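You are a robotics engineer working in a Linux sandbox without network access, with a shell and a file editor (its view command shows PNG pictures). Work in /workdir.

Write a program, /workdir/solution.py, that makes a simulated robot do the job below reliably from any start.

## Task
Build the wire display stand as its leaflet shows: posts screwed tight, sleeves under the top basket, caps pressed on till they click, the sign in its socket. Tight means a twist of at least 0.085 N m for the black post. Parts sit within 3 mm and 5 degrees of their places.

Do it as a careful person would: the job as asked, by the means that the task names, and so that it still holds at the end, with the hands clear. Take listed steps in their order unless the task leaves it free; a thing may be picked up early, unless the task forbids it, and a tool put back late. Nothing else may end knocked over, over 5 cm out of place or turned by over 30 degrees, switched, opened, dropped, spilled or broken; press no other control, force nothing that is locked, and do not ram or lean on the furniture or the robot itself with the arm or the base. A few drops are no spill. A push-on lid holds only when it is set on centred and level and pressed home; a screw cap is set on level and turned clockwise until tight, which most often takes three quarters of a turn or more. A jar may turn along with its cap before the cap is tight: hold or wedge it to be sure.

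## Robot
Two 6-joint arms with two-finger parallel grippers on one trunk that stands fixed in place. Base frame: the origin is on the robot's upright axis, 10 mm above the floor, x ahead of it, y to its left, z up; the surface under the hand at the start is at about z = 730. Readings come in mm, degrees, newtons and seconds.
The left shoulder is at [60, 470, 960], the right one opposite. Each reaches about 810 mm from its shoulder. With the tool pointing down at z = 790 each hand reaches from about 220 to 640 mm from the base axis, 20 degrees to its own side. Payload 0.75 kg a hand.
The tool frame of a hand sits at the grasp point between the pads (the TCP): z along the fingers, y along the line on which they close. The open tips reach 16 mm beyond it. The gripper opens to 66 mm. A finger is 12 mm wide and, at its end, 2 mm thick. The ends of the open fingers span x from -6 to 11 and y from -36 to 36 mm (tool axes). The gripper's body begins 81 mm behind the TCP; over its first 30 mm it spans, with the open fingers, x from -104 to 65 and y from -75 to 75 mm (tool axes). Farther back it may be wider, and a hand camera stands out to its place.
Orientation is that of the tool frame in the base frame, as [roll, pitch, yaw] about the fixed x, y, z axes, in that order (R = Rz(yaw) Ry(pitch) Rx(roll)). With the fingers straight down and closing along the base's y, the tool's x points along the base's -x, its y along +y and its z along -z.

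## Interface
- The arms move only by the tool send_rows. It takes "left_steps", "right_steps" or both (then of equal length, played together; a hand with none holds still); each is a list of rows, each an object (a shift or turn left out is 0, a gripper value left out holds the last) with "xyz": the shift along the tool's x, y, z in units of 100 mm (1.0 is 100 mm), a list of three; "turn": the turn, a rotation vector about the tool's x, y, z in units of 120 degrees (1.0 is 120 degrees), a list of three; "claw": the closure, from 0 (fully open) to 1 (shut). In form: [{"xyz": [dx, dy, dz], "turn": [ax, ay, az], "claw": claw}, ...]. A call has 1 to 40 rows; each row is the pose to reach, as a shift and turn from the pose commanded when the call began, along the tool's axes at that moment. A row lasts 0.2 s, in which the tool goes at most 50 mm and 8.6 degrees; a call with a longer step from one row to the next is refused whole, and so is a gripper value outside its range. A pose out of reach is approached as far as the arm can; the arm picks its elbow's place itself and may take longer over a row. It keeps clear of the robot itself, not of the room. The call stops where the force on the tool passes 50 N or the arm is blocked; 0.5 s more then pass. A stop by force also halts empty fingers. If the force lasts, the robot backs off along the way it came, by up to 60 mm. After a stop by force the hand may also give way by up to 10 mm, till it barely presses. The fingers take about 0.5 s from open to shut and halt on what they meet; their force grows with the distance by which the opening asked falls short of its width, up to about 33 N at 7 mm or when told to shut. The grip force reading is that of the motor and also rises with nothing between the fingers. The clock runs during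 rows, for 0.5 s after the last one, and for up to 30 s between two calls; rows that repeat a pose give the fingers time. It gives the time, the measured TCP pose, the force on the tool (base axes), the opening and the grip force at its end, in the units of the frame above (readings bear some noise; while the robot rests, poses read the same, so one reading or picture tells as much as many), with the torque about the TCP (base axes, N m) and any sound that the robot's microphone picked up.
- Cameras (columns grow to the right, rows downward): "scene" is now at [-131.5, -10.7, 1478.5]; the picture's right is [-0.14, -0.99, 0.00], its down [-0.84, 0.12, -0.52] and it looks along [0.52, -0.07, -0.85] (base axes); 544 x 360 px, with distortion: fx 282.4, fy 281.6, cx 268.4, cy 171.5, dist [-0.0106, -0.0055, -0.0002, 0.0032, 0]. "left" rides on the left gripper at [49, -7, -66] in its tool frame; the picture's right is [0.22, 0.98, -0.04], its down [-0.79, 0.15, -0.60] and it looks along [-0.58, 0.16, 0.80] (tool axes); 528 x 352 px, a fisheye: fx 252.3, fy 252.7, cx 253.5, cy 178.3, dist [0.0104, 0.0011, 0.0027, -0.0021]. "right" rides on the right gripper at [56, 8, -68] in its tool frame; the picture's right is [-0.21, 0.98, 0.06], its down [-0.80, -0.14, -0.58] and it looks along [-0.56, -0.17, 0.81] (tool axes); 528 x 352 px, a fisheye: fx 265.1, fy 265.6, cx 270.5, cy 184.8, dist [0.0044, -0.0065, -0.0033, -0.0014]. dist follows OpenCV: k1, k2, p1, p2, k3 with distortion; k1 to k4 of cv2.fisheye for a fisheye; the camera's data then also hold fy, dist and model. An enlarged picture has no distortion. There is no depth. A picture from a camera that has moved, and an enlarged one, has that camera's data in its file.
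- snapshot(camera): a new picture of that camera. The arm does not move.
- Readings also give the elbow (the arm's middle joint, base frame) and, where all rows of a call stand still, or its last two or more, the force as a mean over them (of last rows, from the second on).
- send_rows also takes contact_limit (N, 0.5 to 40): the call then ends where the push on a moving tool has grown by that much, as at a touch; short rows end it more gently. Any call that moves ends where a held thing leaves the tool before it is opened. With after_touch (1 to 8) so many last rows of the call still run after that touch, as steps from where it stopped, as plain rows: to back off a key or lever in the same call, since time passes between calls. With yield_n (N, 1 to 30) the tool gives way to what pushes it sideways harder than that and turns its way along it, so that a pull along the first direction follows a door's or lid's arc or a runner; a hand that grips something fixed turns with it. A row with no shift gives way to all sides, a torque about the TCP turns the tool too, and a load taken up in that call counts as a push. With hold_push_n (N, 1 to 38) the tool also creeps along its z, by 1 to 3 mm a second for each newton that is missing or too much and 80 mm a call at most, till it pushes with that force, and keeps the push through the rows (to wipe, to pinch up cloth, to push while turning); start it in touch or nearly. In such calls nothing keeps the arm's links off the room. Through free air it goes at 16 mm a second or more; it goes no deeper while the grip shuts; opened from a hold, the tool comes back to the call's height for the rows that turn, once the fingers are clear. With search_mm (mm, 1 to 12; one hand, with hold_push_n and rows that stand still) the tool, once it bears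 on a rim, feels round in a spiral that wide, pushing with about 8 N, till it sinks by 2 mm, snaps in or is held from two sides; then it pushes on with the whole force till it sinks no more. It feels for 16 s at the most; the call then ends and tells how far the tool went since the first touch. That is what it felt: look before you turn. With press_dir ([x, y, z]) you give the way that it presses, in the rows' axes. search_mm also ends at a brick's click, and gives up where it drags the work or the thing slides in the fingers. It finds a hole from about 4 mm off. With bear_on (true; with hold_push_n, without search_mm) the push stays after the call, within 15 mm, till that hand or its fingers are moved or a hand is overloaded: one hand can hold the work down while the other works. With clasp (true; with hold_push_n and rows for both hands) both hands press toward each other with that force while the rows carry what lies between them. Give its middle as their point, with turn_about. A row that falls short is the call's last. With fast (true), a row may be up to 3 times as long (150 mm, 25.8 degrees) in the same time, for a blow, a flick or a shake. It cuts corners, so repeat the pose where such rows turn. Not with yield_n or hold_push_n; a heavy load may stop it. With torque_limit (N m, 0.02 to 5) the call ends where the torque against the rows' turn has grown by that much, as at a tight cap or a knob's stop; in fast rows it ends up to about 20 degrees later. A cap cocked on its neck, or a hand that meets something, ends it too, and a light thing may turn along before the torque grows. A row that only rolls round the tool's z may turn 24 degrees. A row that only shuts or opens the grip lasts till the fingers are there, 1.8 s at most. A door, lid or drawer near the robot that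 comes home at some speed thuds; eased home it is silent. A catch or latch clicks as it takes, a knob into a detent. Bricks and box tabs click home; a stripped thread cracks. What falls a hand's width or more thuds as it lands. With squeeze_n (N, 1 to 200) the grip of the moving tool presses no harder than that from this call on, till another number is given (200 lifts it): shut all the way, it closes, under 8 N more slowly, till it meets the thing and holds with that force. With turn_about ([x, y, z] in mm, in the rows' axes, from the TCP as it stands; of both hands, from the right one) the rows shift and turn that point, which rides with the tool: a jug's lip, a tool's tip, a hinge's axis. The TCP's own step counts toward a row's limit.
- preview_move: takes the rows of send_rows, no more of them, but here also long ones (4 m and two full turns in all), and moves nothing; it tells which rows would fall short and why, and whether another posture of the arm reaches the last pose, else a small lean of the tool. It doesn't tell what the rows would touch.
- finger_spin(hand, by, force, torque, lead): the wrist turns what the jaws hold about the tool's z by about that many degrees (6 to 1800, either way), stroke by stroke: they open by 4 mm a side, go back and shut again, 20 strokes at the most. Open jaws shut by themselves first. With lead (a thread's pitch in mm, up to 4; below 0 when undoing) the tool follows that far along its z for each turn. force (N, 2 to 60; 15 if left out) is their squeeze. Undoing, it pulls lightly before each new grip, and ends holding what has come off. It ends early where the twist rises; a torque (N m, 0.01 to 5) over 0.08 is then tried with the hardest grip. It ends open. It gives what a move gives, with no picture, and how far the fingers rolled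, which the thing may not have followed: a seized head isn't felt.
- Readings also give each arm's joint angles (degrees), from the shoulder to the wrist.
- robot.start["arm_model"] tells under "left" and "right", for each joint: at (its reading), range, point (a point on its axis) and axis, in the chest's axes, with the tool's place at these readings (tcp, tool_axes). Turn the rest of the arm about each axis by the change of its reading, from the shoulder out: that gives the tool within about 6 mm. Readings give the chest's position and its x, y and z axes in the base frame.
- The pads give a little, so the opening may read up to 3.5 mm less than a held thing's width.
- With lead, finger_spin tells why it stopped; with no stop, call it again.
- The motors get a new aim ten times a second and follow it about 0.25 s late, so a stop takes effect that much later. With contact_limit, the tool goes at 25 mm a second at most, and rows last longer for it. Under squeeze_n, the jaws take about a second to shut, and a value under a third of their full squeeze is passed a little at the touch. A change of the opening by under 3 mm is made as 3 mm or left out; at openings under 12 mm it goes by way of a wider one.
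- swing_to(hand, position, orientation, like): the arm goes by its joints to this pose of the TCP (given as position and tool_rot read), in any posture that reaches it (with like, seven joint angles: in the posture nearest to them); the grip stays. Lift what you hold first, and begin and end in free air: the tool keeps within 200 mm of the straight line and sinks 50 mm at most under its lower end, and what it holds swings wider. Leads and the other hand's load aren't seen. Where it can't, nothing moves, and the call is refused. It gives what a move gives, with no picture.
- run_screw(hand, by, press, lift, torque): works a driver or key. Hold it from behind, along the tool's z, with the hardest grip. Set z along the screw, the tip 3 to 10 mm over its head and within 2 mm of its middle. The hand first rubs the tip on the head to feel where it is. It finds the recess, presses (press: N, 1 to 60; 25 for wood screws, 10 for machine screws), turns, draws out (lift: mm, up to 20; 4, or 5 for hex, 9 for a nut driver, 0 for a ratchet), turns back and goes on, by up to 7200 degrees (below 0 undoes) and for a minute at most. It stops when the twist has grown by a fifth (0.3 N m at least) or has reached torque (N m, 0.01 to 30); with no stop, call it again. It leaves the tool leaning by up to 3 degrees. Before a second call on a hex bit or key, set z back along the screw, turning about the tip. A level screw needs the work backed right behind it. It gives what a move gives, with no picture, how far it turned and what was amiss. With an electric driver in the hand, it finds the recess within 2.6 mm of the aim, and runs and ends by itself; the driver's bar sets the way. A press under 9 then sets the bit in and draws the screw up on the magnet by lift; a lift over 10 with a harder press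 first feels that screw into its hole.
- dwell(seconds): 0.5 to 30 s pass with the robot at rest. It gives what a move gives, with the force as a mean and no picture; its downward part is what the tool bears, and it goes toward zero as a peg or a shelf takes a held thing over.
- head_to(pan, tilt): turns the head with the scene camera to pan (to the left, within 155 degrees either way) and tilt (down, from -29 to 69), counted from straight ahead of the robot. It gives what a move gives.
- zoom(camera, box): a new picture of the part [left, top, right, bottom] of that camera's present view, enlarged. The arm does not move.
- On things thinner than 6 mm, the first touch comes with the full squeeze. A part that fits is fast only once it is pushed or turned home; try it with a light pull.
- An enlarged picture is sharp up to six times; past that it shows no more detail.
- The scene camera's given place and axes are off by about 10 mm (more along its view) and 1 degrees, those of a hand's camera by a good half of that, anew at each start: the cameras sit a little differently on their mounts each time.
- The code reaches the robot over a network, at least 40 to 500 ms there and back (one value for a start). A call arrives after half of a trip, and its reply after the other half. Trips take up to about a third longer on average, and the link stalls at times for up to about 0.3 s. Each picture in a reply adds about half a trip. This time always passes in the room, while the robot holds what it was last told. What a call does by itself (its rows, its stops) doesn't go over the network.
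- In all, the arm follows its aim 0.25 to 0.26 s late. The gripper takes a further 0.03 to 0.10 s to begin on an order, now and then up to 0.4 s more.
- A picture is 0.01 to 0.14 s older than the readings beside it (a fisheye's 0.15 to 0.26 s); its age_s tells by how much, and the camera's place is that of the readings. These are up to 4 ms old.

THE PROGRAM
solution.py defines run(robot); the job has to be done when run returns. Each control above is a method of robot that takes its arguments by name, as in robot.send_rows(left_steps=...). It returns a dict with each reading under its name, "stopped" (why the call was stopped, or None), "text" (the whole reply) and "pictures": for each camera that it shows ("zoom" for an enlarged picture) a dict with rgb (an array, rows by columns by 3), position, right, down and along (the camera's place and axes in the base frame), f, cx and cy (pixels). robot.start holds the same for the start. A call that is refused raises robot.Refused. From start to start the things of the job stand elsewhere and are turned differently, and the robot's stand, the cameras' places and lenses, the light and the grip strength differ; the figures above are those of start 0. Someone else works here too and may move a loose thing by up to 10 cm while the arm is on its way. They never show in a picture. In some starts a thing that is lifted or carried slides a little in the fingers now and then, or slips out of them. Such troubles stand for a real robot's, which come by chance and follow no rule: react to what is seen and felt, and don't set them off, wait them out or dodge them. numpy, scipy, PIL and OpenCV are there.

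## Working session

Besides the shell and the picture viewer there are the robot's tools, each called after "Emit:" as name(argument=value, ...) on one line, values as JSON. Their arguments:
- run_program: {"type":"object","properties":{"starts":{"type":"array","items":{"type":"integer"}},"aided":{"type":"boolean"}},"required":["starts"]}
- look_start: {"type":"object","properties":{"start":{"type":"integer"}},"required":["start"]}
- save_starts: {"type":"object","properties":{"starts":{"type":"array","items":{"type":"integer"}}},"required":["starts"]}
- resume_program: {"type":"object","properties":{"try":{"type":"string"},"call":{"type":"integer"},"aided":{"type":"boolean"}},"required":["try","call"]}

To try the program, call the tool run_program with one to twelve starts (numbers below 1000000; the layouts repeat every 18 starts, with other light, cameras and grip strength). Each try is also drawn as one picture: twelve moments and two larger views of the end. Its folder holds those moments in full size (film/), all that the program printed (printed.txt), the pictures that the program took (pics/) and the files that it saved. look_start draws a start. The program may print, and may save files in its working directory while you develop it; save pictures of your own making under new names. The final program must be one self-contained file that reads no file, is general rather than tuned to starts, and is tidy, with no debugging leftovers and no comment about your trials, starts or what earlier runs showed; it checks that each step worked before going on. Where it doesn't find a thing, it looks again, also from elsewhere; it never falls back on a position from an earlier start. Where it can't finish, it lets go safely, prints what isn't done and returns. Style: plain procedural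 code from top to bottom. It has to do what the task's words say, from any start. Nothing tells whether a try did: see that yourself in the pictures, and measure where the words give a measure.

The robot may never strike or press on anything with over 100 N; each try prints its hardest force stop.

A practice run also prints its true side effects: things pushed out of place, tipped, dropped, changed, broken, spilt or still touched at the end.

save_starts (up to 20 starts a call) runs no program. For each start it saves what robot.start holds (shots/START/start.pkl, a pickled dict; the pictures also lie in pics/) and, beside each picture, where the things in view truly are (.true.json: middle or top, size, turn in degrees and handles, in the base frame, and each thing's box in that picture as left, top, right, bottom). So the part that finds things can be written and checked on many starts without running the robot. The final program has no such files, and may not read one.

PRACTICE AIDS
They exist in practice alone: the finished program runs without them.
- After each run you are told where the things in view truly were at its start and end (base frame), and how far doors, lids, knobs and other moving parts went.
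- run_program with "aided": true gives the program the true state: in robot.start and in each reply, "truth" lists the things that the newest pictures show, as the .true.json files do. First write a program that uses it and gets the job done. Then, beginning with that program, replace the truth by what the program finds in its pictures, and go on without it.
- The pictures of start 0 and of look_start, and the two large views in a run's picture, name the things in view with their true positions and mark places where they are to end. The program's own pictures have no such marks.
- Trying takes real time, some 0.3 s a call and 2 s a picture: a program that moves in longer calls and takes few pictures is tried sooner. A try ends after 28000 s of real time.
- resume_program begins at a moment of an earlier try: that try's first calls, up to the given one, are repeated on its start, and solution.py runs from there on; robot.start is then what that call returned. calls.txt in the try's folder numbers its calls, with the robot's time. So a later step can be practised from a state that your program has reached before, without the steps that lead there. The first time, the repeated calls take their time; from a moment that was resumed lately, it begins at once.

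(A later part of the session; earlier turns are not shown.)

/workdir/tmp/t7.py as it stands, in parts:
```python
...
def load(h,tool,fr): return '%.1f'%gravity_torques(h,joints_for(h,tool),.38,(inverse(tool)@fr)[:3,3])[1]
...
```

```bash
cd /workdir && grep -h 'stroke' runs/04[3-6]_*/notes.txt | grep False | sed 's/.*False [-0-9.]* //; s/\] .*/]/' | awk '{print NF-1, $0}' | sort -n | awk '{c[$1]++; if (c[$1]<=14) print}' | cut -c1-60 | column -c 200; cd tmp; for r in ../runs/04[56]_*; do echo -n "$(basename $r): "; python - <<E
import pickle,numpy as np
d='$r/'; log=pickle.load(open(d+'log.pkl','rb'))
marks={l.split()[2]:int(l.split()[0]) for l in open(d+'notes.txt') if ' MARK ' in l}
def at(n):
    ts=[t for k,_,_,r in log if k<=n for t in r.get('truth') or [] if 'base' in t['name'] and 'centre' in t]
    return np.array([*ts[-1]['centre'][:2],ts[-1]['yaw']])
seq=[m for m in ('base','post0','post3','post1','post2','sleeve2','basket0','cap2','sign0') if m in marks]
v=[at(marks[m]) for m in seq]
print(v[0].astype(int).tolist(),' '.join(str(np.round(b-a).astype(int).tolist()).replace(' ','') for a,b in zip(v,v[1:])))
E
done
```

```text
045_start110: [408, 205, -94] [-2,-1,0] [-2,0,-1] [0,0,0] [0,1,-1] [0,0,0] [0,0,0] [0,0,0]
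045_start111: [367, 62, 84] [-1,-2,-1] [-2,-2,-2] [1,1,0] [0,0,0] [0,0,0] [0,0,0] [0,0,0] [0,0,0]
045_start112: [386, 27, -92] [-2,1,-1] [-1,-1,-1] [0,1,0] [0,1,0] [0,0,0] [0,0,0] [0,0,0] [0,0,0]
045_start113: [389, 22, -89] [0,-4,-1] [4,-1,-2] [5,2,-2] [1,-1,-1] [0,0,0] [0,0,0] [0,0,0] [0,0,0]
045_start118: [395, 20, -89] [3,0,1] [0,-3,0] [-2,1,1] [1,-2,0] [0,0,0] [0,0,0] [3,-2,-1] [0,0,0]
045_start119: [405, -11, -95] [5,1,-2] [9,-5,-6] [-14,14,-11] [1,3,-1] [0,1,0] [0,0,0] [0,0,0] [0,0,0]
045_start120: [391, 98, -109] [1,0,-1] [0,0,0] [0,1,0] [1,-1,0] [1,1,0] [0,0,0] [0,0,0] [0,0,0]
045_start123: [414, 78, -116] [0,-4,0] [0,-1,0] [2,2,-1] [1,-1,0] [0,0,0] [0,0,0] [0,0,0] [0,0,0]
045_start124: [401, 13, -100] [-1,-1,-1] [-2,-1,0] [0,2,1] [2,-1,-1] [0,0,0] [0,0,0] [0,0,0] [0,0,0]
045_start126: [416, 60, -104] [2,-2,0] [-2,-1,0] [-1,0,0] [3,0,-1] [0,0,0] [0,0,0] [0,0,0] [0,0,0]
045_start133: [401, 38, -97] [-1,-1,-1] [0,0,-1] [3,3,-1] [2,1,0] [0,1,0] [0,0,0] [0,0,-1] [0,0,0]
045_start134: [433, -20, -82] [0,-1,0] [0,1,-1] [-1,3,1] [1,-1,0] [0,0,0] [0,0,0] [0,1,0] [0,0,0]
046_start127: [430, 59, -110] [-2,0,0] [-1,0,1] [0,0,0] [1,1,0]
046_start128: [410, 204, -94] [0,-1,0] [1,-1,1] [0,0,0] [1,0,-1] [0,0,0] [0,0,0] [0,0,0] [0,0,0]
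046_start132: [416, 79, -110] [-1,-2,-2] [-1,0,0] [0,1,-1] [0,0,0] [0,0,0] [0,0,0] [0,0,0] [0,0,0]
046_start135: [384, 63, -98] [-1,0,0] [0,1,-1] [2,-2,-1] [0,1,0] [0,0,0] [0,0,0] [0,0,0] [0,0,0]
046_start137: [405, -4, -95] [40,12,-21] [15,-27,-16]
046_start139: [411, 199, -93] [1,-7,0] [-2,-2,1] [1,0,-1] [1,0,0] [0,0,0] [0,0,0] [0,0,0] [0,0,0]
046_start140: [429, 32, -100] [21,3,-10] [12,-17,-11] [3,41,19] [-23,-2,-12] [0,0,0] [0,0,0] [0,0,0] [0,0,0]
046_start142: [400, 15, -100] [-1,-1,0] [0,-1,0] [2,3,-1] [4,0,-1] [0,0,0] [0,0,0] [0,0,0] [0,0,0]
046_start143: [395, 28, -95] [1,-1,1] [0,-1,0] [-1,1,0] [1,0,0] [0,0,0] [0,0,0] [0,0,0] [0,0,0]
046_start144: [418, 37, -100] [1,-2,-1] [-1,0,0] [0,0,0] [1,1,0] [0,0,0] [0,0,0] [0,0,0] [0,0,0]
046_start151: [408, 36, -101] [1,-1,-1] [18,-19,-12] [-9,17,-7] [-16,4,-13] [0,0,0] [0,0,0]
046_start152: [424, -27, -86] [0,0,0] [1,-1,0] [0,4,2] [0,0,0] [0,0,0] [0,0,0] [0,0,0] [0,0,0]bash: column: command not found
```

```bash
cd /workdir && cat src/plan.py
```

```text
# ---------------------------------------------------------------- planning how to take and set down things

OPENING = {"post": 34.0, "sleeve": 38.0, "cap": 35.0, "sign": 22.0, "base": 32.0, "basket": 18.0}
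LIFT = {"post": 42.0, "sleeve": 26.0, "cap": 22.0, "sign": 30.0, "base": 34.0, "basket": 36.0}
GRASP_HEIGHT = {"post": POST_LENGTH - 13, "sleeve": 17.5, "cap": 11.0, "sign": SIGN_TOP - 13, "base": STUD_FOOT - 5.5, "basket": 21.7}
PAD_DEPTH = {"post": 6.0, "sleeve": 8.5, "cap": 10.5, "sign": 5.0, "base": 10.5, "basket": -1.0}
ENTRY = {"post": STUD_TOP - STUD_FOOT, "sleeve": POST_LENGTH - RING_TOP, "basket": POST_LENGTH - RING_TOP - FLANGE,
         "cap": 9.0, "sign": 17.8}
LOOK_GAP = 18.0
RELAY_COST = 5.0
PASSING_COST = 3.0


def seat(job, kind, corner=0, base=None):
    """Where a part sits in the finished stand."""
    shelf = UP * (STUD_FOOT + RING_TOP + FLANGE)
    place = {"post": CORNERS[corner] + UP * STUD_FOOT, "sleeve": CORNERS[corner] + UP * (STUD_FOOT + RING_TOP),
             "cap": CORNERS[corner] + UP * (STUD_FOOT + POST_LENGTH - ENTRY["cap"]),
             "basket": shelf, "sign": shelf + SOCKET - UP * ENTRY["sign"]}
    if kind == "sign" and job["basket"]["state"] == "fitted":
        base = job["basket"]["pose"] @ shift(-shelf * job["scale"])
    return (job["work"] if base is None else base) @ shift(place[kind] * job["scale"])


def later_obstacles(job, kind, ignore=(), corner=None):
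    """What will stand in the way when a part of this kind goes on, but for the post at the given corner."""
    frames = [("base", job["work"])] + [("post", seat(job, "post", k)) for k in range(4) if k != corner and kind != "post"]
    if kind == "basket":
        frames += [("sleeve", seat(job, "sleeve", k)) for k in range(4)]
    else:
        frames.append(("basket", seat(job, "basket") if kind in ("cap", "sign") else job["work"] @ job["parking"]))
    if "board home" in job:
        frames.append(("sign", job["board home"] @ inverse(job["board"]["pose"]) @ things_of(job, "sign")[0]["pose"]))
    gone = things_of(job, "base", "basket") + [thing for thing in job["things"] if kind != "post"
                                               and (thing["kind"] == "post" or thing["state"] == "fitted")]
    return obstacles(job, gone + list(ignore)) + [one for kind, frame in frames for one in thing_prisms(job, kind, frame)]


def pads_of(kind):
    return np.array([2.5, 0.0, PAD_DEPTH[kind]])


def holds_of(job, kind):
    """The poses that a thing may have in the tool's frame, and how awkward each is."""
    if kind in ROUND:
        ways = grid((0,), (0,), (0,), np.arange(-60, 61, 4))
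    elif kind == "sign":
        ways = grid((0, -19, 19, -38, 38), (0,), (0,), np.arange(-56, 57, 4))
    elif kind == "base":
        ways = np.vstack([grid((x,), (y,), np.arange(0, 360, 15), np.arange(-48, 49, 6)) for x, y, _ in CORNERS])
    else:
        ways = np.vstack([grid(xs, (y,), headings, np.arange(-52, 53, 4))
                          for xs, y, headings in (((-110, 110), 0, (90, 270)), ((0,), -60, (0, 180)))])
    x, _, heading, tilt = ways.T
    tools = pose(tool_rot(heading, tilt), np.insert(ways[:, :2], 2, GRASP_HEIGHT[kind], axis=1) * job["scale"])
    holds = shift(pads_of(kind)) @ inverse(tools)
    return holds, (kind == "sign") * (x / 25) ** 2 + (kind == "base") * np.maximum(holds[:, 0, 3] / 60 + 0.7, 0) ** 2


def twins_of(kind, step=5):
    """The turns that leave a thing as it was."""
    return pose(rot_z(np.arange(0, 360, step if kind in ROUND else 180 if kind == "sign" else 360)))


def posture_cost(q):
    """How badly a posture suits fine work: a low shoulder, a stretched elbow, a straight wrist, a rolled forearm or hand."""
    return (np.maximum(q[..., 1] - 60, 0) ** 2 / 60 + np.maximum(45 - q[..., 2], 0) ** 2 / 300
            + np.maximum(30 - np.abs(q[..., 4]), 0) ** 2 / 150 + (q[..., 3] / 55) ** 2 + (q[..., 5] / 170) ** 2)


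def stance_costs(job, hand, kind, frames, holds, lift, prisms, least_gap=2.5):
    """Cost of taking or leaving a thing at these poses in these holds; infinite where the arm cannot get there and up again."""
    tools = frames @ inverse(holds)
    costs = np.full(tools.shape[:-2], np.inf)
    tilt = 180 - tilt_of(tools)
    good = (tilt < 62) & (length(apply(tools, -HAND_LENGTH * UP) - SHOULDER[hand]) < length(UPPER_ARM) + FOREARM)
    q = joints_for(hand, np.stack([tools[good], shift(lift * UP) @ tools[good]], 1))
    reached = (np.ptp(q, axis=1).max(-1, initial=0) < 50) & (q[:, 0, 1] - job[hand]["errors"][1] < JOINT_HIGH[1] + 1)
    good[good], q = reached, q[reached]
    balls = arm_balls(hand, q, hand_balls(job, hand, OPENING[kind]))
    gap = ball_gaps(balls, [one for one in prisms if one[-1] > job["table"] + BOARD_TOP + 1]).min((1, 2), initial=100)
    over_table = (balls[:, 0, :, 2] - balls[:, 0, :, 3] + np.where(balls[:, 0, :, 3] < 8, 100, -2)) - job["table"]
    gap = np.minimum(gap, over_table.min(-1, initial=100)) - least_gap
    spare = SHOULDER_STRENGTH - gravity_torques(hand, q[:, 0], WEIGHT[kind], np.broadcast_to(holds, tools.shape)[good][:, :3, 3])[:, 1]
    strain = 3 * np.maximum(1 - spare, 0) ** 2
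    sight = np.insert(np.linspace(job[hand]["mount"][:3, 3], pads_of(kind), 10)[1:7], 3, 7.0, axis=1)
    strain += 1.5 * (ball_gaps(placed_balls(tools[good], sight), prisms).min(-1, initial=100) < 0)
    costs[good] = np.where(gap > 0, posture_cost(q).max(-1, initial=0) + strain + 60 / (np.abs(gap) + 4) ** 2, np.inf)
    return costs + (tilt / 45) ** 2 + (tilt / 48) ** 4


def lift_of(job, kind, frames):
    """How far a thing has to go straight up from these poses to be free."""
    height = np.min(frames[..., 2, 3]) - job["table"]
    if kind == "basket" and height > 25 and np.min(length(frames[..., :2, 3] - job["work"][:2, 3])) < 60:
        return (STUD_FOOT + POST_LENGTH) * job["scale"] + LOOK_GAP - height
    return ENTRY[kind] + LOOK_GAP if height > 45 else LIFT[kind]


def hold_costs(job, hand, kind, frames, prisms, step=5):
    """For each twin of a thing at these poses and each hold on it, the cost of taking or leaving it there."""
    holds, awkward = holds_of(job, kind)
    if kind in ROUND and np.min(frames[..., 2, 3]) > job["table"] + 45:
        awkward = np.maximum(holds[:, 0, 2] + 0.25, 0) ** 2 * 6
    twins = frames[..., None, None, :, :] @ twins_of(kind, step)[:, None]
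    return stance_costs(job, hand, kind, twins, holds, lift_of(job, kind, frames), prisms) + awkward


def least_costs(job, kind, frames, prisms, step=5):
    """For each hand and each hold, the least cost of taking or leaving a thing at these poses."""
    return np.array([hold_costs(job, hand, kind, frames, prisms, step).min(-2) for hand in HANDS])


def seat_costs(job, kind, corner=None):
    return least_costs(job, kind, seat(job, kind, corner or 0), later_obstacles(job, kind, (), corner))


def plan_passing(job, kind, giver, holds, onward, prisms):
    """For each of the giver's holds, the cost of handing a thing over in the air, and both tools' poses."""
    taker = OTHER[giver]
    onward = onward[HANDS.index(taker)]
    x, y, z, yaw = grid((270, 340, 410), (-80, 0, 80), (130, 240, 310), np.arange(0, 360, 15)).T
    frames = pose(rot_z(yaw), np.stack([x, y, z + job["table"]], -1))
    frames = frames[ball_gaps(placed_balls(frames, thing_balls(job, kind)), prisms).min(-1) > 25]
    giving = stance_costs(job, giver, kind, frames[:, None], holds, LIFT[kind], prisms, 15.0)
    givers = placed_balls(inverse(holds), hand_balls(job, giver, OPENING[kind]))[:, :, None]
    best = [(np.inf, None, None)] * len(holds)
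    for hold in np.flatnonzero(np.isfinite(onward))[::2]:
        for tool in twins_of(kind) @ inverse(holds_of(job, kind)[0][hold]):
            takers = np.vstack(placed_balls(shift(np.outer((-1, 0, 1), LIFT[kind] * UP)) @ tool, hand_balls(job, taker, OPENING[kind])))
            gap = (length(givers[..., :3] - takers[:, :3]) - givers[..., 3] - takers[:, 3]).min((1, 2))
            if gap.max() > 8:
                costs = giving + stance_costs(job, taker, kind, frames, inverse(tool), LIFT[kind], prisms, 15.0)[:, None]
                total = np.where(gap > 8, costs.min(0) / 2 + onward[hold] + PASSING_COST + 200 / gap ** 2, np.inf)
                best = [old if old[0] <= cost else (cost, frame @ inverse(given), frame @ tool)
                        for old, cost, frame, given in zip(best, total, frames[costs.argmin(0)], holds)]
    return best


def plan_fetch(job, thing, onward, prisms, may_pass=False):
    """The cheapest way to get a thing in hand, given the onward cost of each hand and hold."""
    kind, plans = thing["kind"], []
    holds = holds_of(job, kind)[0]
    first = [hold_costs(job, hand, kind, thing["pose"], prisms) for hand in HANDS]
    for passing in range(1 + may_pass):
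        for side, hand in enumerate(HANDS):
            costs = first[side] + onward[side]
            if passing and first[side].min() + 2 * PASSING_COST + onward[1 - side].min() < min(plan["cost"] for plan in plans):
                some = np.isfinite(first[side].min(0))
                costs[:, some] = first[side][:, some] + [way[0] for way in plan_passing(job, kind, hand, holds[some], onward, prisms)]
            twin, hold = np.unravel_index(np.argmin(costs + variety(job, costs.shape)), costs.shape)
            plans.append({"cost": costs.min(), "hand": hand, "hold": (side, hold),
                          "tool": thing["pose"] @ twins_of(kind)[twin] @ inverse(holds[hold])})
    return min(plans, key=lambda plan: plan["cost"])


def off_board(job, points):
    """How far points lie outside the outline of the board."""
    return (np.abs(apply(inverse(job["board"]["pose"]), points)[..., :2]) - job["board"]["boxes"][0][1]).max(-1)


def table_spots(job, kind, places, prisms):
    """Poses (from x, y, yaw) in which a thing stands firm on the table, or a small one on the board, and the room round each."""
    frames = pose(rot_z(places[:, 2]), np.insert(places[:, :2], 2, job["table"], axis=1))
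    if kind in ROUND:
        outside = off_board(job, frames[:, :3, 3])
        frames = (shift(np.outer(outside < 0, BOARD_TOP * UP)) @ frames)[(outside > 17) | (outside < -14)]
        prisms = [one for one in prisms if one[-1] > job["table"] + BOARD_TOP + 1]
    feet = apply(inverse(job["corner"]) @ frames, CORNERS * job["scale"] * (kind not in ROUND))
    room = ball_gaps(placed_balls(frames, thing_balls(job, kind)), [one for one in prisms if one[-1] > job["table"] + 1])
    return frames, np.minimum(room.min(-1), feet[..., :2].min((1, 2)) - 6)


def plan_relay(job, thing, onward, reserved=()):
    """The cheapest way to bring a small part to a spot on the table from where it can go on."""
    kind = thing["kind"]
    now, later = obstacles(job, [thing]), later_obstacles(job, kind, [thing])
    first = least_costs(job, kind, thing["pose"], now)
    spots, room = table_spots(job, kind, grid(np.arange(290, 700, 14), np.arange(-400, 460, 14), (0,)), now + later + list(reserved))
    spots, costs = spots[room > 8], 250 / room[room > 8] ** 2
    crowded = np.maximum(40 - ball_gaps(np.insert(spots[:, :3, 3] + 130 * UP, 3, 60, axis=1), now + later), 0) / 30
    far = np.array([np.maximum(length(spots[:, :2, 3] - SHOULDER[hand][:2]) - 580, 0) ** 2 / 9000 for hand in HANDS])
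    rough = costs + crowded + sum((far + np.minimum(leg.min(1), 50)[:, None]).min(0) for leg in (first, onward))
    order = np.argsort(rough - 0.5 * np.random.default_rng(0).gumbel(size=len(rough)))
    best = {"cost": np.inf}
    for some in np.array_split(order[:120], 4):
        if len(some) and best["cost"] > RELAY_COST + first.min():
            leaving = least_costs(job, kind, spots[some], later, 20) + onward[:, None]
            total = least_costs(job, kind, spots[some], now, 20) + (costs[some] + leaving.min((0, 2)))[:, None]
            plan = plan_fetch(job, thing, total.min(1), now)
            best = min(best, dict(plan, spot=spots[some[total.argmin(1)[plan["hold"]]]]), key=lambda plan: plan["cost"])
    return best


def plan_parking(job):
    """The cheapest way to lay the basket across the base, such that it can later be lifted out and set on the posts."""
    basket = job["basket"]
    turn, y = grid((-90, 90), (0, -10, -20)).T
    parkings = pose(rot_z(turn), np.outer(y, [0, 1, 0]) + UP * (SHELF_HEIGHT + 23.5) * job["scale"])
    now, spots = obstacles(job, [basket]), job["base"]["pose"] @ parkings
    leaving = least_costs(job, "basket", job["work"] @ parkings, later_obstacles(job, "basket")) + seat_costs(job, "basket")[:, None]
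    total = least_costs(job, "basket", spots, now) + leaving.min((0, 2))[:, None]
    plan = plan_fetch(job, basket, total.min(1), now)
    return dict(plan, spot=spots[total.argmin(1)[plan["hold"]]])


def tugged(job, frames, corners, ways):
    """The poses that the base passes when a corner is drawn along a way: it turns such that its feet slide least."""
    feet, turns, path = CORNERS * job["scale"], np.linspace(-0.6, 0.6, 61), [frames]
    step = ways / 12
    for _ in range(12):
        hitch = (path[-1] @ shift(feet[corners]))[:, :3, 3]
        swirl = np.radians(np.cross(UP, apply(path[-1], feet) - hitch[:, None]))
        turn = turns[length(unit(step)[:, None] + turns[:, None, None, None] * swirl).sum(-1).argmin(0)]
        path.append(pose(rot_z(turn * length(step)), hitch + step) @ shift(-hitch) @ path[-1])
    return np.stack(path, 1)


def off_work_place(job, frames):
    return length(apply(frames, CORNERS) - apply(job["work"], CORNERS)).max(-1)


def base_walks(job, prisms, first_costs):
    """Ways to walk the base to its work place, corner by corner, the best first: cost, corners, and the poses of each go."""
    feet = CORNERS * job["scale"]
    balls = np.vstack([thing_balls(job, "base"), placed_balls(job["parking"], thing_balls(job, "basket"))])
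    balls, prisms = balls[length(balls[:, :2]) > 90], [one for one in prisms if one[-1] > job["table"] + 1]
    walks, whole = [(0.0, [], [job["base"]["pose"][None]])], []
    for go in range(6):
        which, corner, share, aside = grid(range(len(walks)), range(4), (0.25, 0.4, 0.55, 0.7, 0.85, 1.0), (-24, -12, 0, 12, 24)).T
        which, corner = which.astype(int), corner.astype(int)
        starts = np.array([walk[2][-1][-1] for walk in walks])[which]
        hitch = (starts @ shift(feet[corner]))[:, :3, 3]
        ways = (rot_z(aside) @ (apply(job["work"], feet)[corner] - hitch)[..., None])[..., 0] * share[:, None] * [1, 1, 0]
        paths = tugged(job, starts, corner, ways)
        room = np.minimum(ball_gaps(placed_balls(paths[:, ::2], balls), prisms).min(-1),
                          (apply(inverse(job["corner"]) @ paths[:, ::2], feet)[..., 0].min(-1) - 3) / 1.3)
        room = np.maximum(room[:, 1:] + np.maximum(5 - room[:, :1], 0), 1e-3).min(1)
        reach = np.min([length(hitch[:, :2] - SHOULDER[hand][:2]) for hand in HANDS], axis=0)
        costs = (np.array([walk[0] for walk in walks])[which] + 1 + 0.6 * bool(go) + ((3 + length(ways) / 12) / room) ** 2
                 + (wrap(yaw_of(paths[:, -1]) - yaw_of(starts)) / 40) ** 2
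                 + (np.maximum(reach - 560, 0) ** 2 / 3000 if go else first_costs[corner]))
        missing = off_work_place(job, paths[:, -1])
        order = np.argsort(costs + np.sqrt(missing) / 3)
        order = order[np.sort(np.unique(((which * 4 + corner) * 100 + share * 20)[order], return_index=True)[1])]
        longer = [(costs[k], walks[which[k]][1] + [corner[k]], walks[which[k]][2] + [paths[k]]) for k in order[:24]]
        whole += [(cost + (missing[k] / 5) ** 2, corners, goes[1:]) for (cost, corners, goes), k in zip(longer, order)]
        walks = [walk for walk in longer if walk[0] + 1 < min(one[0] for one in whole)][:16]
        if not walks:
            break
    return sorted(whole, key=lambda walk: walk[0])


def plan_slide(job, prisms):
    """The next go of the base's walk, with the basket on it: the hand, its hold and the path; and the poses of the whole walk."""
    start = job["base"]["pose"]
    holds, awkward = holds_of(job, "base")
    first = least_costs(job, "base", start, prisms + thing_prisms(job, "basket", start @ job["parking"])).reshape(2, 4, -1)
    plans = []
    for cost, corners, goes in base_walks(job, prisms, first.min((0, 2)) / 2)[:12]:
        for hand, costs in zip(HANDS, first[:, corners[0]]):
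            some = corners[0] * len(costs) + np.argsort(costs)[:80]
            later = [stance_costs(job, hand, "base", frame, holds[some], LIFT["base"], prisms + thing_prisms(job, "basket", frame @ job["parking"]))
                     for frame in goes[0][3::3]]
            along = inverse(start @ inverse(holds[some]))[:, 1, :3] @ unit(pose_gap(goes[0][-1], start, CORNERS[corners[0]])[:3])
            total = cost + (np.sort(costs)[:80] + np.max(later, axis=0) + awkward[some]) / 2 - 0.5 * along ** 2
            hold = holds[some[np.argmin(total + variety(job, len(total)))]]
            plans.append({"cost": total.min(), "hand": hand, "tool": start @ inverse(hold), "path": goes[0], "walk": np.vstack(goes)})
    plan = min(plans, key=lambda plan: plan["cost"])
    return plan if plan["cost"] < 80 else dict(plan, cost=np.inf)


def upright_over(hand, frames):
    """The tool's pose with the fingers pointing down the z axis of these frames, at their origin."""
    return frames @ pose(tool_rot(bearing(hand, frames[..., :3, 3]) - yaw_of(frames), 0.0))


def upright_costs(job, base):
    """For each hand and each corner, the cost of standing upright over the post."""
    tops = np.stack([seat(job, "cap", corner, base) @ shift(28 * UP) for corner in range(4)])
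    return np.nan_to_num([posture_cost(joints_for(hand, upright_over(hand, tops))) for hand in HANDS], nan=np.inf)


def choose_work_place(job):
    """Settle on the pose for the base at which all the parts are best put on. Tells whether there is one."""
    sign = things_of(job, "sign")[0]
    fixed = obstacles(job, things_of(job, "base", "basket", "sleeve", "cap"))
    frames, room = table_spots(job, "base", grid(np.arange(330, 520, 6), np.arange(-280, 260, 6), np.arange(-115, -64, 5)), fixed)
    frames, room = frames[room > 6], room[room > 6]
    costs = upright_costs(job, frames).min(0).sum(0) + ((yaw_of(frames) + 90) / 25) ** 2 + 150 / room ** 2
    from_left = length(apply(frames, CORNERS * job["scale"])[..., :2] - SHOULDER["left"][:2])
    costs += np.sum(np.maximum(from_left - 640, 0) ** 2, axis=1) / 5000 + (frames[:, 1, 3] / 110) ** 2
    for part in things_of(job, "sleeve", "cap"):
        costs += 0.4 * np.all(np.abs(apply(inverse(frames), part["pose"][:3, 3])[:, :2]) < [135, 85], axis=1)
    choices = [(np.inf, None, None)]
    while costs.min(initial=np.inf) + 9 < min(choice[0] for choice in choices) and len(choices) < 30:
        job["work"], cost = frames[costs.argmin()], costs.min()
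        costs[length(apply(frames, CORNERS) - apply(job["work"], CORNERS)).max(-1) < 16] = np.inf
        onward = seat_costs(job, "sign")
        cost += min(plan_fetch(job, sign, onward, later_obstacles(job, "sign", job["things"]))["cost"], onward.min() + 10 * PASSING_COST)
        if cost + 9 < min(choice[0] for choice in choices):
            parking = plan_parking(job)
            job["parking"] = inverse(job["base"]["pose"]) @ parking["spot"]
            choices.append((cost + parking["cost"] / 4 + plan_slide(job, fixed)["cost"], job["work"], job["parking"]))
    cost, job["work"], job["parking"] = min(choices, key=lambda choice: choice[0])
    return cost < np.inf


def pairings(job, kind, corners):
    """Share out the loose parts of a kind among the corners: part, corner, and the cost of carrying it straight there."""
    parts = in_state(things_of(job, kind), "loose")
    if len(parts) < len(corners):
        raise Trouble("a %s is missing" % kind)
    first = np.array([least_costs(job, kind, part["pose"], later_obstacles(job, kind, [part])) for part in parts])
    costs = (first[:, None] + [seat_costs(job, kind, corner) for corner in corners]).min((2, 3))
    return [(parts[i], corners[j], costs[i, j]) for i, j in zip(*linear_sum_assignment(np.minimum(costs, 2 * RELAY_COST)))]
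```

```bash
cd /workdir && cat src/space.py src/world.py; sed -n 1,30p src/shapes.py; grep -n -A12 'def park\|def face\|def viewpoints\|def askance_cost' src/*.py | cut -d- -f3- | cut -c1-170
```

```text
# ---------------------------------------------------------------- keeping clear of things

# Balls (x, y, z, radius) that cover one finger, from its pad outward, and the rest of the hand.
FINGER_BALLS = np.array([[0, 1, 13, 3], [5, 1, 13, 3], [-1, 2.5, 6, 4], [6, 2.5, 6, 4], [-3, 4, -2, 5], [8, 4, -2, 5],
                         [-5, 6, -12, 6.5], [9, 6, -12, 6.5], [-8, 10, -25, 9], [10, 10, -25, 9],
                         [-11, 16, -42, 13], [12, 16, -42, 13], [-13, 20, -62, 18], [13, 20, -62, 18]])
HAND_BALLS = np.vstack([grid((-6, 6), (-61, -44, -27, 27, 44, 61), (-89,), (16,)), grid((-15, 15), (-12, 12), (-96,), (22,)),
                        [[-88, -8, -115, 32], [-88, 8, -115, 32], [-50, 0, -135, 25], [42, 0, -110, 16],
                         [0, 0, -125, 40], [0, 0, -160, 38], [0, 0, -200, 38]]])
JOINT_TRAVEL = np.array([9.0, 9.0, 7.0, 3.0, 4.5, 2.5])     # mm that the hand goes for a degree of each joint


def prism(centre, yaw, half, rounding, bottom, top):
    """An upright obstacle whose ground plan is a rectangle, widened all round by the rounding."""
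    return [centre[0], centre[1], np.cos(np.radians(yaw)), np.sin(np.radians(yaw)), *half, rounding, bottom, top]


def ball_gaps(balls, prisms):
    """Distance of each ball from the nearest prism."""
    x, y, z, radius = np.moveaxis(balls, -1, 0).astype(np.float32)
    gap = np.full(x.shape, 1000.0, np.float32)
    for cx, cy, c, s, half_x, half_y, rounding, bottom, top in np.float32(prisms):
        along = np.maximum(np.abs(c * (x - cx) + s * (y - cy)) - half_x, 0)
        across = np.maximum(np.abs(c * (y - cy) - s * (x - cx)) - half_y, 0)
        beside = np.maximum(np.sqrt(along ** 2 + across ** 2) - rounding, 0)
        beyond = np.maximum(np.maximum(bottom - z, z - top), 0)
        gap = np.minimum(gap, np.sqrt(beside ** 2 + beyond ** 2))
    return gap - radius


def placed_balls(frame, balls):
    centres = apply(frame, balls[:, :3])
    return np.concatenate([centres, np.broadcast_to(balls[:, 3:], centres.shape[:-1] + (1,))], -1)


def hand_balls(job, hand, opening=None):
    """Balls that cover a hand, in the tool's frame: as it is now with its load, or empty at a given opening."""
    arm = job[hand]
    finger = FINGER_BALLS + [0, (arm["width"] if opening is None else opening) / 2, 0, 0]
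    camera = np.append(apply(arm["mount"], [0, 0, -9.0]), 15.0)
    balls = [finger, finger * [1, -1, 1, 1], HAND_BALLS, [camera, (camera + [42, 0, -110, 11]) / 2]]
    if opening is None and arm["load"]:
        balls.append(placed_balls(arm["load"]["held"], thing_balls(job, arm["load"]["kind"])))
    return np.vstack(balls)


def arm_balls(hand, q, balls):
    tool, points, _ = chain(hand, q)
    share = np.linspace(0.15, 1.0, 7)[:, None]
    fore = points[..., 3:4, :] * (1 - share) + points[..., 2:3, :] * share
    return np.concatenate([placed_balls(tool, balls), np.insert(fore, 3, 38.0, axis=-1)], -2)


def clearance(job, hand, q, balls, prisms):
    """Least distance of an arm at joint angles q from the prisms."""
    return ball_gaps(arm_balls(hand, q, balls), prisms).min(-1)


def gap_to_other_arm(job, hand, q, balls, drop=0.0):
    """Least distance of an arm at joint angles q from the other one, which may yet come down by the given drop."""
    mine = arm_balls(hand, q, balls).astype(np.float32)
    gap = np.full(mine.shape[:-1], 1000.0)
    for ball in arm_balls(OTHER[hand], true_joints(job, OTHER[hand]), hand_balls(job, OTHER[hand])).astype(np.float32):
        x, y, z = np.moveaxis(mine[..., :3] - ball[:3], -1, 0)
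        gap = np.minimum(gap, np.sqrt(x ** 2 + y ** 2 + (z - np.clip(z, -drop, 0)) ** 2) - ball[3])
    return (gap - mine[..., 3]).min(-1) - 10.0


def free_room(job, hand, q, balls, prisms):
    return np.minimum(clearance(job, hand, q, balls, prisms), gap_to_other_arm(job, hand, q, balls))


def waypoints(hand, ends, count, chance):
    """Postures by chance round the way between two, and right above both, in the order of the detour that they make."""
    spread = np.array([12, 12, 15, 25, 25, 30]) * chance.uniform(0.2, 2.0, (count, 1))
    between = ends[0] + (ends[1] - ends[0]) * np.clip(chance.uniform(-0.3, 1.3, (count, 1)), 0, 1)
    between += spread * (chance.normal(size=(count, 6)) - [0, 1, 0.3, 0, 0, 0])
    tools, rises = forward(hand, ends)[np.arange(count) % 2], chance.uniform(0.15, 1, (count, 1)) ** 2
    above = pose(rot_of(15 * rises * chance.normal(size=(count, 3))) @ tools[:, :3, :3],
                 tools[:, :3, 3] + 250 * rises * chance.normal(UP, 0.25, (count, 3)))
    q = np.vstack([np.clip(between, JOINT_LOW, JOINT_HIGH), joints_for(hand, above[:count // 3])])
    q = q[(np.abs(q[:, 4]) > 10) & (q[:, 2] < 142)]
    return q[np.argsort(length((q[:, None] - ends) * JOINT_TRAVEL).sum(1))]


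def route(job, hand, goal):
    """Joint angles to pass, one after the other, on a clear way to the goal."""
    ends, balls, prisms = np.array([true_joints(job, hand), goal]), hand_balls(job, hand), obstacles(job)

    def gaps(q):
        return np.stack([clearance(job, hand, q, balls, prisms), gap_to_other_arm(job, hand, q, balls)], -1)

    def is_clear(first, last):
        qs = np.linspace(first, last, 3 + int(length((last - first) * JOINT_TRAVEL) / 12))
        heights = forward(hand, qs)[:, 2, 3]
        needed = np.min(at_ends - 1.0 + length((qs[:, None] - ends) * JOINT_TRAVEL)[..., None] * margin / 240, axis=1)
        too_heavy = last[1] < first[1] - 1 and burden(job, hand, qs[-len(qs) // 2:])[:, 1].max() > SHOULDER_STRENGTH
        return heights.min() > min(heights[0], heights[-1]) - 30 and not too_heavy and np.all(gaps(qs) >= np.minimum(needed, margin))

    at_ends = gaps(ends)
    for count, margin in ((150, 20.0), (400, 12.0), (900, 6.0)):
        if is_clear(*ends):
            return [goal]
        nodes = waypoints(hand, ends, count, job["chance"])
        nodes = np.vstack([ends, nodes[(gaps(nodes).min(-1) > margin + 6) & (burden(job, hand, nodes)[:, 1] < SHOULDER_STRENGTH)]])
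        links, groups = np.zeros((len(nodes),) * 2), np.arange(len(nodes))
        for new in range(2, len(nodes)):
            spans = length((nodes[:new] - nodes[new]) * JOINT_TRAVEL)
            for old in {0, 1, *np.argsort(spans)[:4]}:
                pair = [new, old] if groups[old] == groups[1] else [old, new]
                if groups[0] != groups[1] and groups[old] != groups[new] and is_clear(*nodes[pair]):
                    links[old, new], groups[groups == groups[new]] = spans[old], groups[old]
        if groups[0] == groups[1]:
            onward, path = dijkstra(links, directed=False, indices=1, return_predecessors=True)[1], [0]
            while path[-1] != 1:
                path.append(onward[path[-1]])
                if len(path) > 2 and is_clear(nodes[path[-3]], nodes[path[-1]]):
                    del path[-2]
            return nodes[path[1:]]
    job["goal"] = hand, goal  #dev
    mark(job, "route-%d" % job["robot"].n)  #dev
    raise Trouble("the %s arm finds no clear way" % hand)


def thing_balls(job, kind):
    """Balls that cover a thing, in its own frame."""
    if kind in ("base", "basket"):
        balls = grid(np.linspace(-110, 110, 9), np.linspace(-60, 60, 5), (12,), (14,))
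        if kind == "base":
            balls = np.vstack([balls + [0, 0, SHELF_HEIGHT, 0], balls - [0, 0, 4, 3], np.insert(CORNERS + 57 * UP, 3, 11.0, axis=1)])
    elif kind == "sign":
        balls = np.vstack([grid(np.linspace(-42, 42, 6), (0,), (38, 53, 68), (8,)), grid((-5, 5), (0,), (6, 18), (6,))])
    else:
        balls = {"post": grid((0,), (0,), np.linspace(9, 141, 11), (9.5,)), "cap": np.array([[0, 0, 8, 12.0]]),
                 "sleeve": np.array([[0, 0, 9, 15.0], [0, 0, 17, 12.0]])}[kind]
    return balls * job["scale"]


def box_in(frame, centre, half, rounding, bottom, top):
    """A prism given in an upright frame."""
    return prism(apply(frame, [*centre[:2], 0]), yaw_of(frame), half, rounding, frame[2, 3] + bottom, frame[2, 3] + top)


# Front and left side from the table's corner, bottom and top: the side table's slab and frame, and what stands on it.
SIDE_TABLE = ((-50, -10, 130, 162), (-20, -40, -700, 162), (180, -40, 0, 210), (180, -80, 0, 700), (70, -260, 0, 300),
              (40, 130, 490, 700))


def room_prisms(job):
    """The table, the robot's bench, the leaflet, and the higher table with its lamp beyond the table's right edge."""
    corner = shift(UP * job["table"]) @ job["corner"]
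    return [prism((600, 0), 0, (2000, 2000), 0, 0, job["table"]),
            prism((-100, 0), 0, (310, 2000), 0, 0, 840),
            prism((1290, 0), 0, (500, 2000), 0, 0, job["table"] + 300),
            *(box_in(corner, (front + 500, left - 500), (500, 500), 0, bottom, top) for front, left, bottom, top in SIDE_TABLE)]


def thing_prisms(job, kind, frame):
    """Prisms that cover a thing, and the room under the basket, where a hand would be caught."""
    if tilt_of(frame) > 20:
        return [prism(ball, 0, (0, 0), ball[3], ball[2] - ball[3], ball[2] + ball[3])
                for ball in placed_balls(frame, thing_balls(job, kind))]
    boxes = {"base": [(0, 0, 112, 62, 0, SHELF_HEIGHT, SHELF_HEIGHT + 24)] + [(x, y, 0, 0, 13, 0, STUD_TOP) for x, y, _ in CORNERS],
             "basket": [(0, 0, 112, 62, 0, -120, 24), (0, 66, 14, 6, 0, 0, 26)] + [(x, y, 0, 0, 14, -120, 24) for x, y, _ in CORNERS],
             "sign": [(0, 0, 50, 2, 0, PLATE_FOOT, SIGN_TOP), (0, 0, TONGUE, 2, 0, 0, PLATE_FOOT)],
             "post": [(0, 0, 0, 0, 10, 0, POST_LENGTH)], "sleeve": [(0, 0, 0, 0, 13, 0, 26)], "cap": [(0, 0, 0, 0, 11, 0, 16)]}
    return [box_in(frame, box[:2], box[2:4], *box[4:]) for box in np.array(boxes[kind]) * job["scale"]]


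def fixture_prisms(fixture):
    return [box_in(fixture["pose"] @ frame, (0, 0), half, 0, -BOARD_TOP, top) for frame, half, top in fixture["boxes"]]


def obstacles(job, ignore=()):
    """All that stands in the arms' way. Till the table has been surveyed, the arms keep high above it."""
    prisms = room_prisms(job) + [prism((740, 0), 0, (500, 2000), 0, 0, job["table"] + 165)] * (not job["surveyed"])
    for thing in job["fixtures"] + job["things"]:
        if thing["state"] not in ("held", "lost") and not any(thing is other for other in ignore):
            prisms += fixture_prisms(thing) if "boxes" in thing else thing_prisms(job, thing["kind"], thing["pose"])
    return prisms


# ---------------------------------------------------------------- the kit's shapes, at full size

WANTED = {"sign": 1, "post": 4, "sleeve": 4, "cap": 4}
ROUND = ("post", "sleeve", "cap")
CORNERS = np.array([[110.0, 60.0, 0.0], [-110.0, 60.0, 0.0], [-110.0, -60.0, 0.0], [110.0, -60.0, 0.0]])
SHELF_HEIGHT = 17.7
WIRE_PITCH = 18.5
STUD_FOOT = 58.0
STUD_TOP = 67.0
POST_LENGTH = 150.0
RING_TOP = 98.0
FLANGE = 3.1
SLEEVE_TOP = 26.0
CAP_TOP = 16.0
TONGUE = 10.0
PLATE_FOOT = 26.0
BAND_FOOT = 57.6
SIGN_TOP = 76.0
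SOCKET = np.array([0.0, 67.6, 23.6])


def rod(start, end, radius, end_radius=None):
    return [*start, *end, radius, radius if end_radius is None else end_radius]


def lathe(profile, places=(ORIGIN,)):
    """Upright rods from (bottom, top, bottom radius, top radius) rows."""
    return [rod((x, y, z0), (x, y, z1), r0, r1) for x, y, _ in places for z0, z1, r0, r1 in profile]
src/calib.py:9:def park(job, hand):
    """Draw an arm back from the table, rolling the hand if its load needs the room."""
    now = true_joints(job, hand)
    if np.abs(now - PARKED)[:5].max() > 8:
        q = PARKED + np.outer(np.arange(-120, 121, 30), np.eye(6)[5])
        room = np.minimum(free_room(job, hand, q, hand_balls(job, hand), obstacles(job)), 60)
        ahead = arm_balls(hand, q, hand_balls(job, hand))[..., 0].max(-1) * bool(job[hand]["load"])
        travel(job, hand, q[np.argmax(room - np.abs(q[:, 5]) / 10 - ahead / 10)])


src/calib.py:19:def viewpoints(job, hand, target, distances, rolls=(0,), margin=22.0, ignore=()):
    """Joint angles from which a hand's camera has the target in clear sight, and the camera's places there."""
    heading, tilt, roll, distance = grid(np.arange(-60, 61, 15), np.arange(-20, 61, 10), rolls, distances).T
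    rots = tool_rot(bearing(hand, target) + heading, tilt, roll)
    cameras = target - distance[:, None] * (rots @ CLEAR_SIGHT)
    q = joints_for(hand, pose(rots, cameras - rots @ job[hand]["mount"][:3, 3]))
    good = np.abs(q[:, 4]) > 12
    q, cameras = q[good], cameras[good]
    good = free_room(job, hand, q, hand_balls(job, hand), obstacles(job)) > margin
    if job["surveyed"]:
        sight = target + unit(cameras - target)[:, None] * np.arange(30.0, min(distances), 8.0)[:, None]
        seen = good & (ball_gaps(np.insert(sight, 3, 0.0, axis=-1), obstacles(job, ignore)).min(-1) > 8)
        good = seen if seen.any() else good

src/calib.py:40:def askance_cost(cameras, things):
    """How much a sign among these things shows only its edge to cameras at these places."""
    return sum(10 * np.maximum(0.6 - np.abs(unit(apply(inverse(thing["pose"]), cameras) - 50 * UP)[:, 1]), 0)
               for thing in things if thing["kind"] == "sign")


src/calib.py:46:def face(job, hand, target, distances=(200, 250, 300, 360, 440), avoid=(), things=()):
    """Turn a hand's camera on a point, from steeply above if it can, and from elsewhere than the places to avoid."""
    q, cameras = viewpoints(job, hand, target, distances, (-60, 0, 60), ignore=things)
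    if not len(q):
        raise Trouble("the %s hand finds no place to look from" % hand)
    cost = length(cameras - target) / 100 - 4 * unit(cameras - target)[:, 2] + length(q - true_joints(job, hand)) / 120
    cost += askance_cost(cameras, things) + variety(job, len(q))
    for place in avoid:
        cost += 4 * np.exp(-length(unit(cameras - target) - unit(place - target)) ** 2 / 0.15)
    travel(job, hand, q[np.argmin(cost)])
    return cameras[np.argmin(cost)]



src/steps.py:173:def park_basket(job):
    """The basket lies where the hands reach best, so it is laid across the base, clear of the studs, till its turn comes."""
    base, basket = job["base"], job["basket"]
    empty_hands(job)
    for _ in range(3):
        studs = placed_balls(base["pose"], np.insert(CORNERS + UP * STUD_FOOT, 3, 0.0, axis=1) * job["scale"])
        if basket["state"] == "parked" and ball_gaps(studs, thing_prisms(job, "basket", basket["pose"])).min() > 25:
            job["parking"] = inverse(base["pose"]) @ basket["pose"]
            return
        plan = plan_parking(job)
        job["parking"] = inverse(base["pose"]) @ plan["spot"]
        relay(job, basket, plan)
    raise Trouble("the basket does not stay across the base")
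```

```bash
cd /workdir && awk '$1>=1040 && $1<=1056' runs/046_start127/notes.txt | cut -c1-200; grep -B8 -A6 TROUBLE runs/046_start142/notes.txt | grep -v 'fit [0-9]* bas'| cut -c1-200; grep 'identify' runs/046_start142/notes.txt | cut -c1-200; grep -h -B6 'TROUBLE.*sign' runs/046_start140/notes.txt | cut -c1-200; grep overhang runs/046*/notes.txt
```

```text
1044 refused it found no way there; nothing moved
1046 refused it found no way there; nothing moved
1052   fit 1052 sleeve 0.91 228 [ 0.07 -0.09 -0.01] [0.14 0.63 0.11]
1055   fit 1055 sleeve 0.00 0 [ 0.  0. -0.] [0. 0. 0.]
1055 TROUBLE fit_part > fetch > take > take_hold > close_in <run_path>.Trouble: the sleeve is not where it was
744 stroke 5 [-0.4  -0.39  0.06] False 12.84 [-0.07  0.19  0.14  0.15  0.14  0.05] [-0.2  -0.31  0.17]
749   fit 749 post 0.69 159 [ 0.15 -0.16 -0.  ] [-0.18  0.14 -1.08]
749 screwed [0.09 0.43 0.19]
749 MARK post2
749 fetch sleeve 0 right 2.47 0.15
757   fit 757 sleeve 0.52 59 [-0.04 -0.22 -0.04] [ 0.3   0.15 -0.32]
760   fit 760 sleeve 0.39 35 [0.02 0.45 0.  ] [-0.26  0.17 -0.54]
760 TROUBLE fit_part > fetch > take > take_hold > close_in <run_path>.Trouble: the sleeve is not where it was
770 shelf base 0.77 [ 0.16  0.02 -0.76 -0.05 -0.11  0.06]
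775 shelf basket 0.71 [-1.16 -0.91  0.08  0.02  0.19  0.58]
787 identify sleeve [0.94 0.54 0.27 0.26 0.22 0.36 0.29 0.28 0.27 0.27 0.25 0.31 0.25 0.22] [ 547.15 -248.84  748.59] 0.30
787   fit 783 sleeve 0.90 199 [ 1.73 -1.1   0.  ] [ 0.15  0.4  -0.71]
--
833   fit 833 sleeve 0.79 96 [ 0.16 -0.15 -0.07] [-0.94  1.07 -0.62]
833 placed sleeve [0.45 0.18 0.09]
833 MARK on-sleeve0
833 MARK sleeve0
833 fetch sleeve 3 right 0.33 4.00
841   fit 841 sleeve 0.08 19 [0.19 2.09 0.01] [ 9.69 -0.48  2.13]
844   fit 844 sleeve 0.09 25 [0.07 1.13 0.02] [ 4.89 -0.28  1.4 ]
844 TROUBLE fit_part > fetch > take > take_hold > close_in <run_path>.Trouble: the sleeve is not where it was
850 shelf base 0.78 [-0.3   0.57 -0.78  0.21 -0.19  0.09]
855 shelf basket 0.71 [-0.45 -0.11  0.18  0.01  0.03 -0.04]
865 identify sleeve [ 0.02 -0.02  0.16 -0.   -0.    0.13 -0.   -0.    0.06  0.04 -0.    0.07 -0.   -0.  ] [ 310.82 -283.48  756.26] 95.71
929 found sign [0.61, 0.18, 0.17] [0.91 0.92 0.04 0.07]
151 identify sleeve [0.97 0.53 0.23 0.24 0.27 0.25 0.21 0.19 0.2  0.19 0.11 0.21 0.17 0.21] [ 547.07 -248.72  748.69] 0.22
161 identify cap [0.99 0.83 0.24 0.3  0.29 0.26 0.23 0.26 0.27 0.2  0.26 0.29 0.23 0.27] [ 399.85 -363.42  744.8 ] 0.46
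170 identify cap [0.98 0.66 0.31 0.29 0.34 0.28 0.26 0.32 0.35 0.28 0.27 0.26 0.45 0.2 ] [ 601.63 -321.72  744.06] 0.33
787 identify sleeve [0.94 0.54 0.27 0.26 0.22 0.36 0.29 0.28 0.27 0.27 0.25 0.31 0.25 0.22] [ 547.15 -248.84  748.59] 0.30
865 identify sleeve [ 0.02 -0.02  0.16 -0.   -0.    0.13 -0.   -0.    0.06  0.04 -0.    0.07 -0.   -0.  ] [ 310.82 -283.48  756.26] 95.71
938 identify sleeve [0.91 0.49 0.24 0.18 0.13 0.11 0.16 0.24 0.22 0.21 0.12 0.06 0.14 0.21] [ 322.07 -227.5   744.19] 1.70
1579   fit 1579 sign 0.35 72 [-0.19  0.32  0.18] [-1.74 -2.17 -4.36]
1579   fit 1579 basket 0.81 601 [-0.1   0.06 -0.3 ] [ 3.3  -3.92 -0.21]
1579   fit 1578 sign 0.98 97 [-0.04 -0.02  0.01] [ 0.05 -0.03  0.11]
1579   fit 1578 basket 0.76 326 [ 0.03 -0.08  0.02] [-1.91  1.72  3.55]
1579   fit 1579 sign 0.33 68 [-0.08  0.77  0.16] [-2.18 -2.52 -3.99]
1579   fit 1579 basket 0.81 604 [-0.42 -0.06 -0.72] [ 8.47 -8.41 -0.09]
1579 TROUBLE fit_part > insert > sinks > see <run_path>.Trouble: the sign or the stand is not to be seen where it should be
runs/046_start142/notes.txt:1489 overhang 3.60
runs/046_start142/notes.txt:1499 overhang 0.28
```

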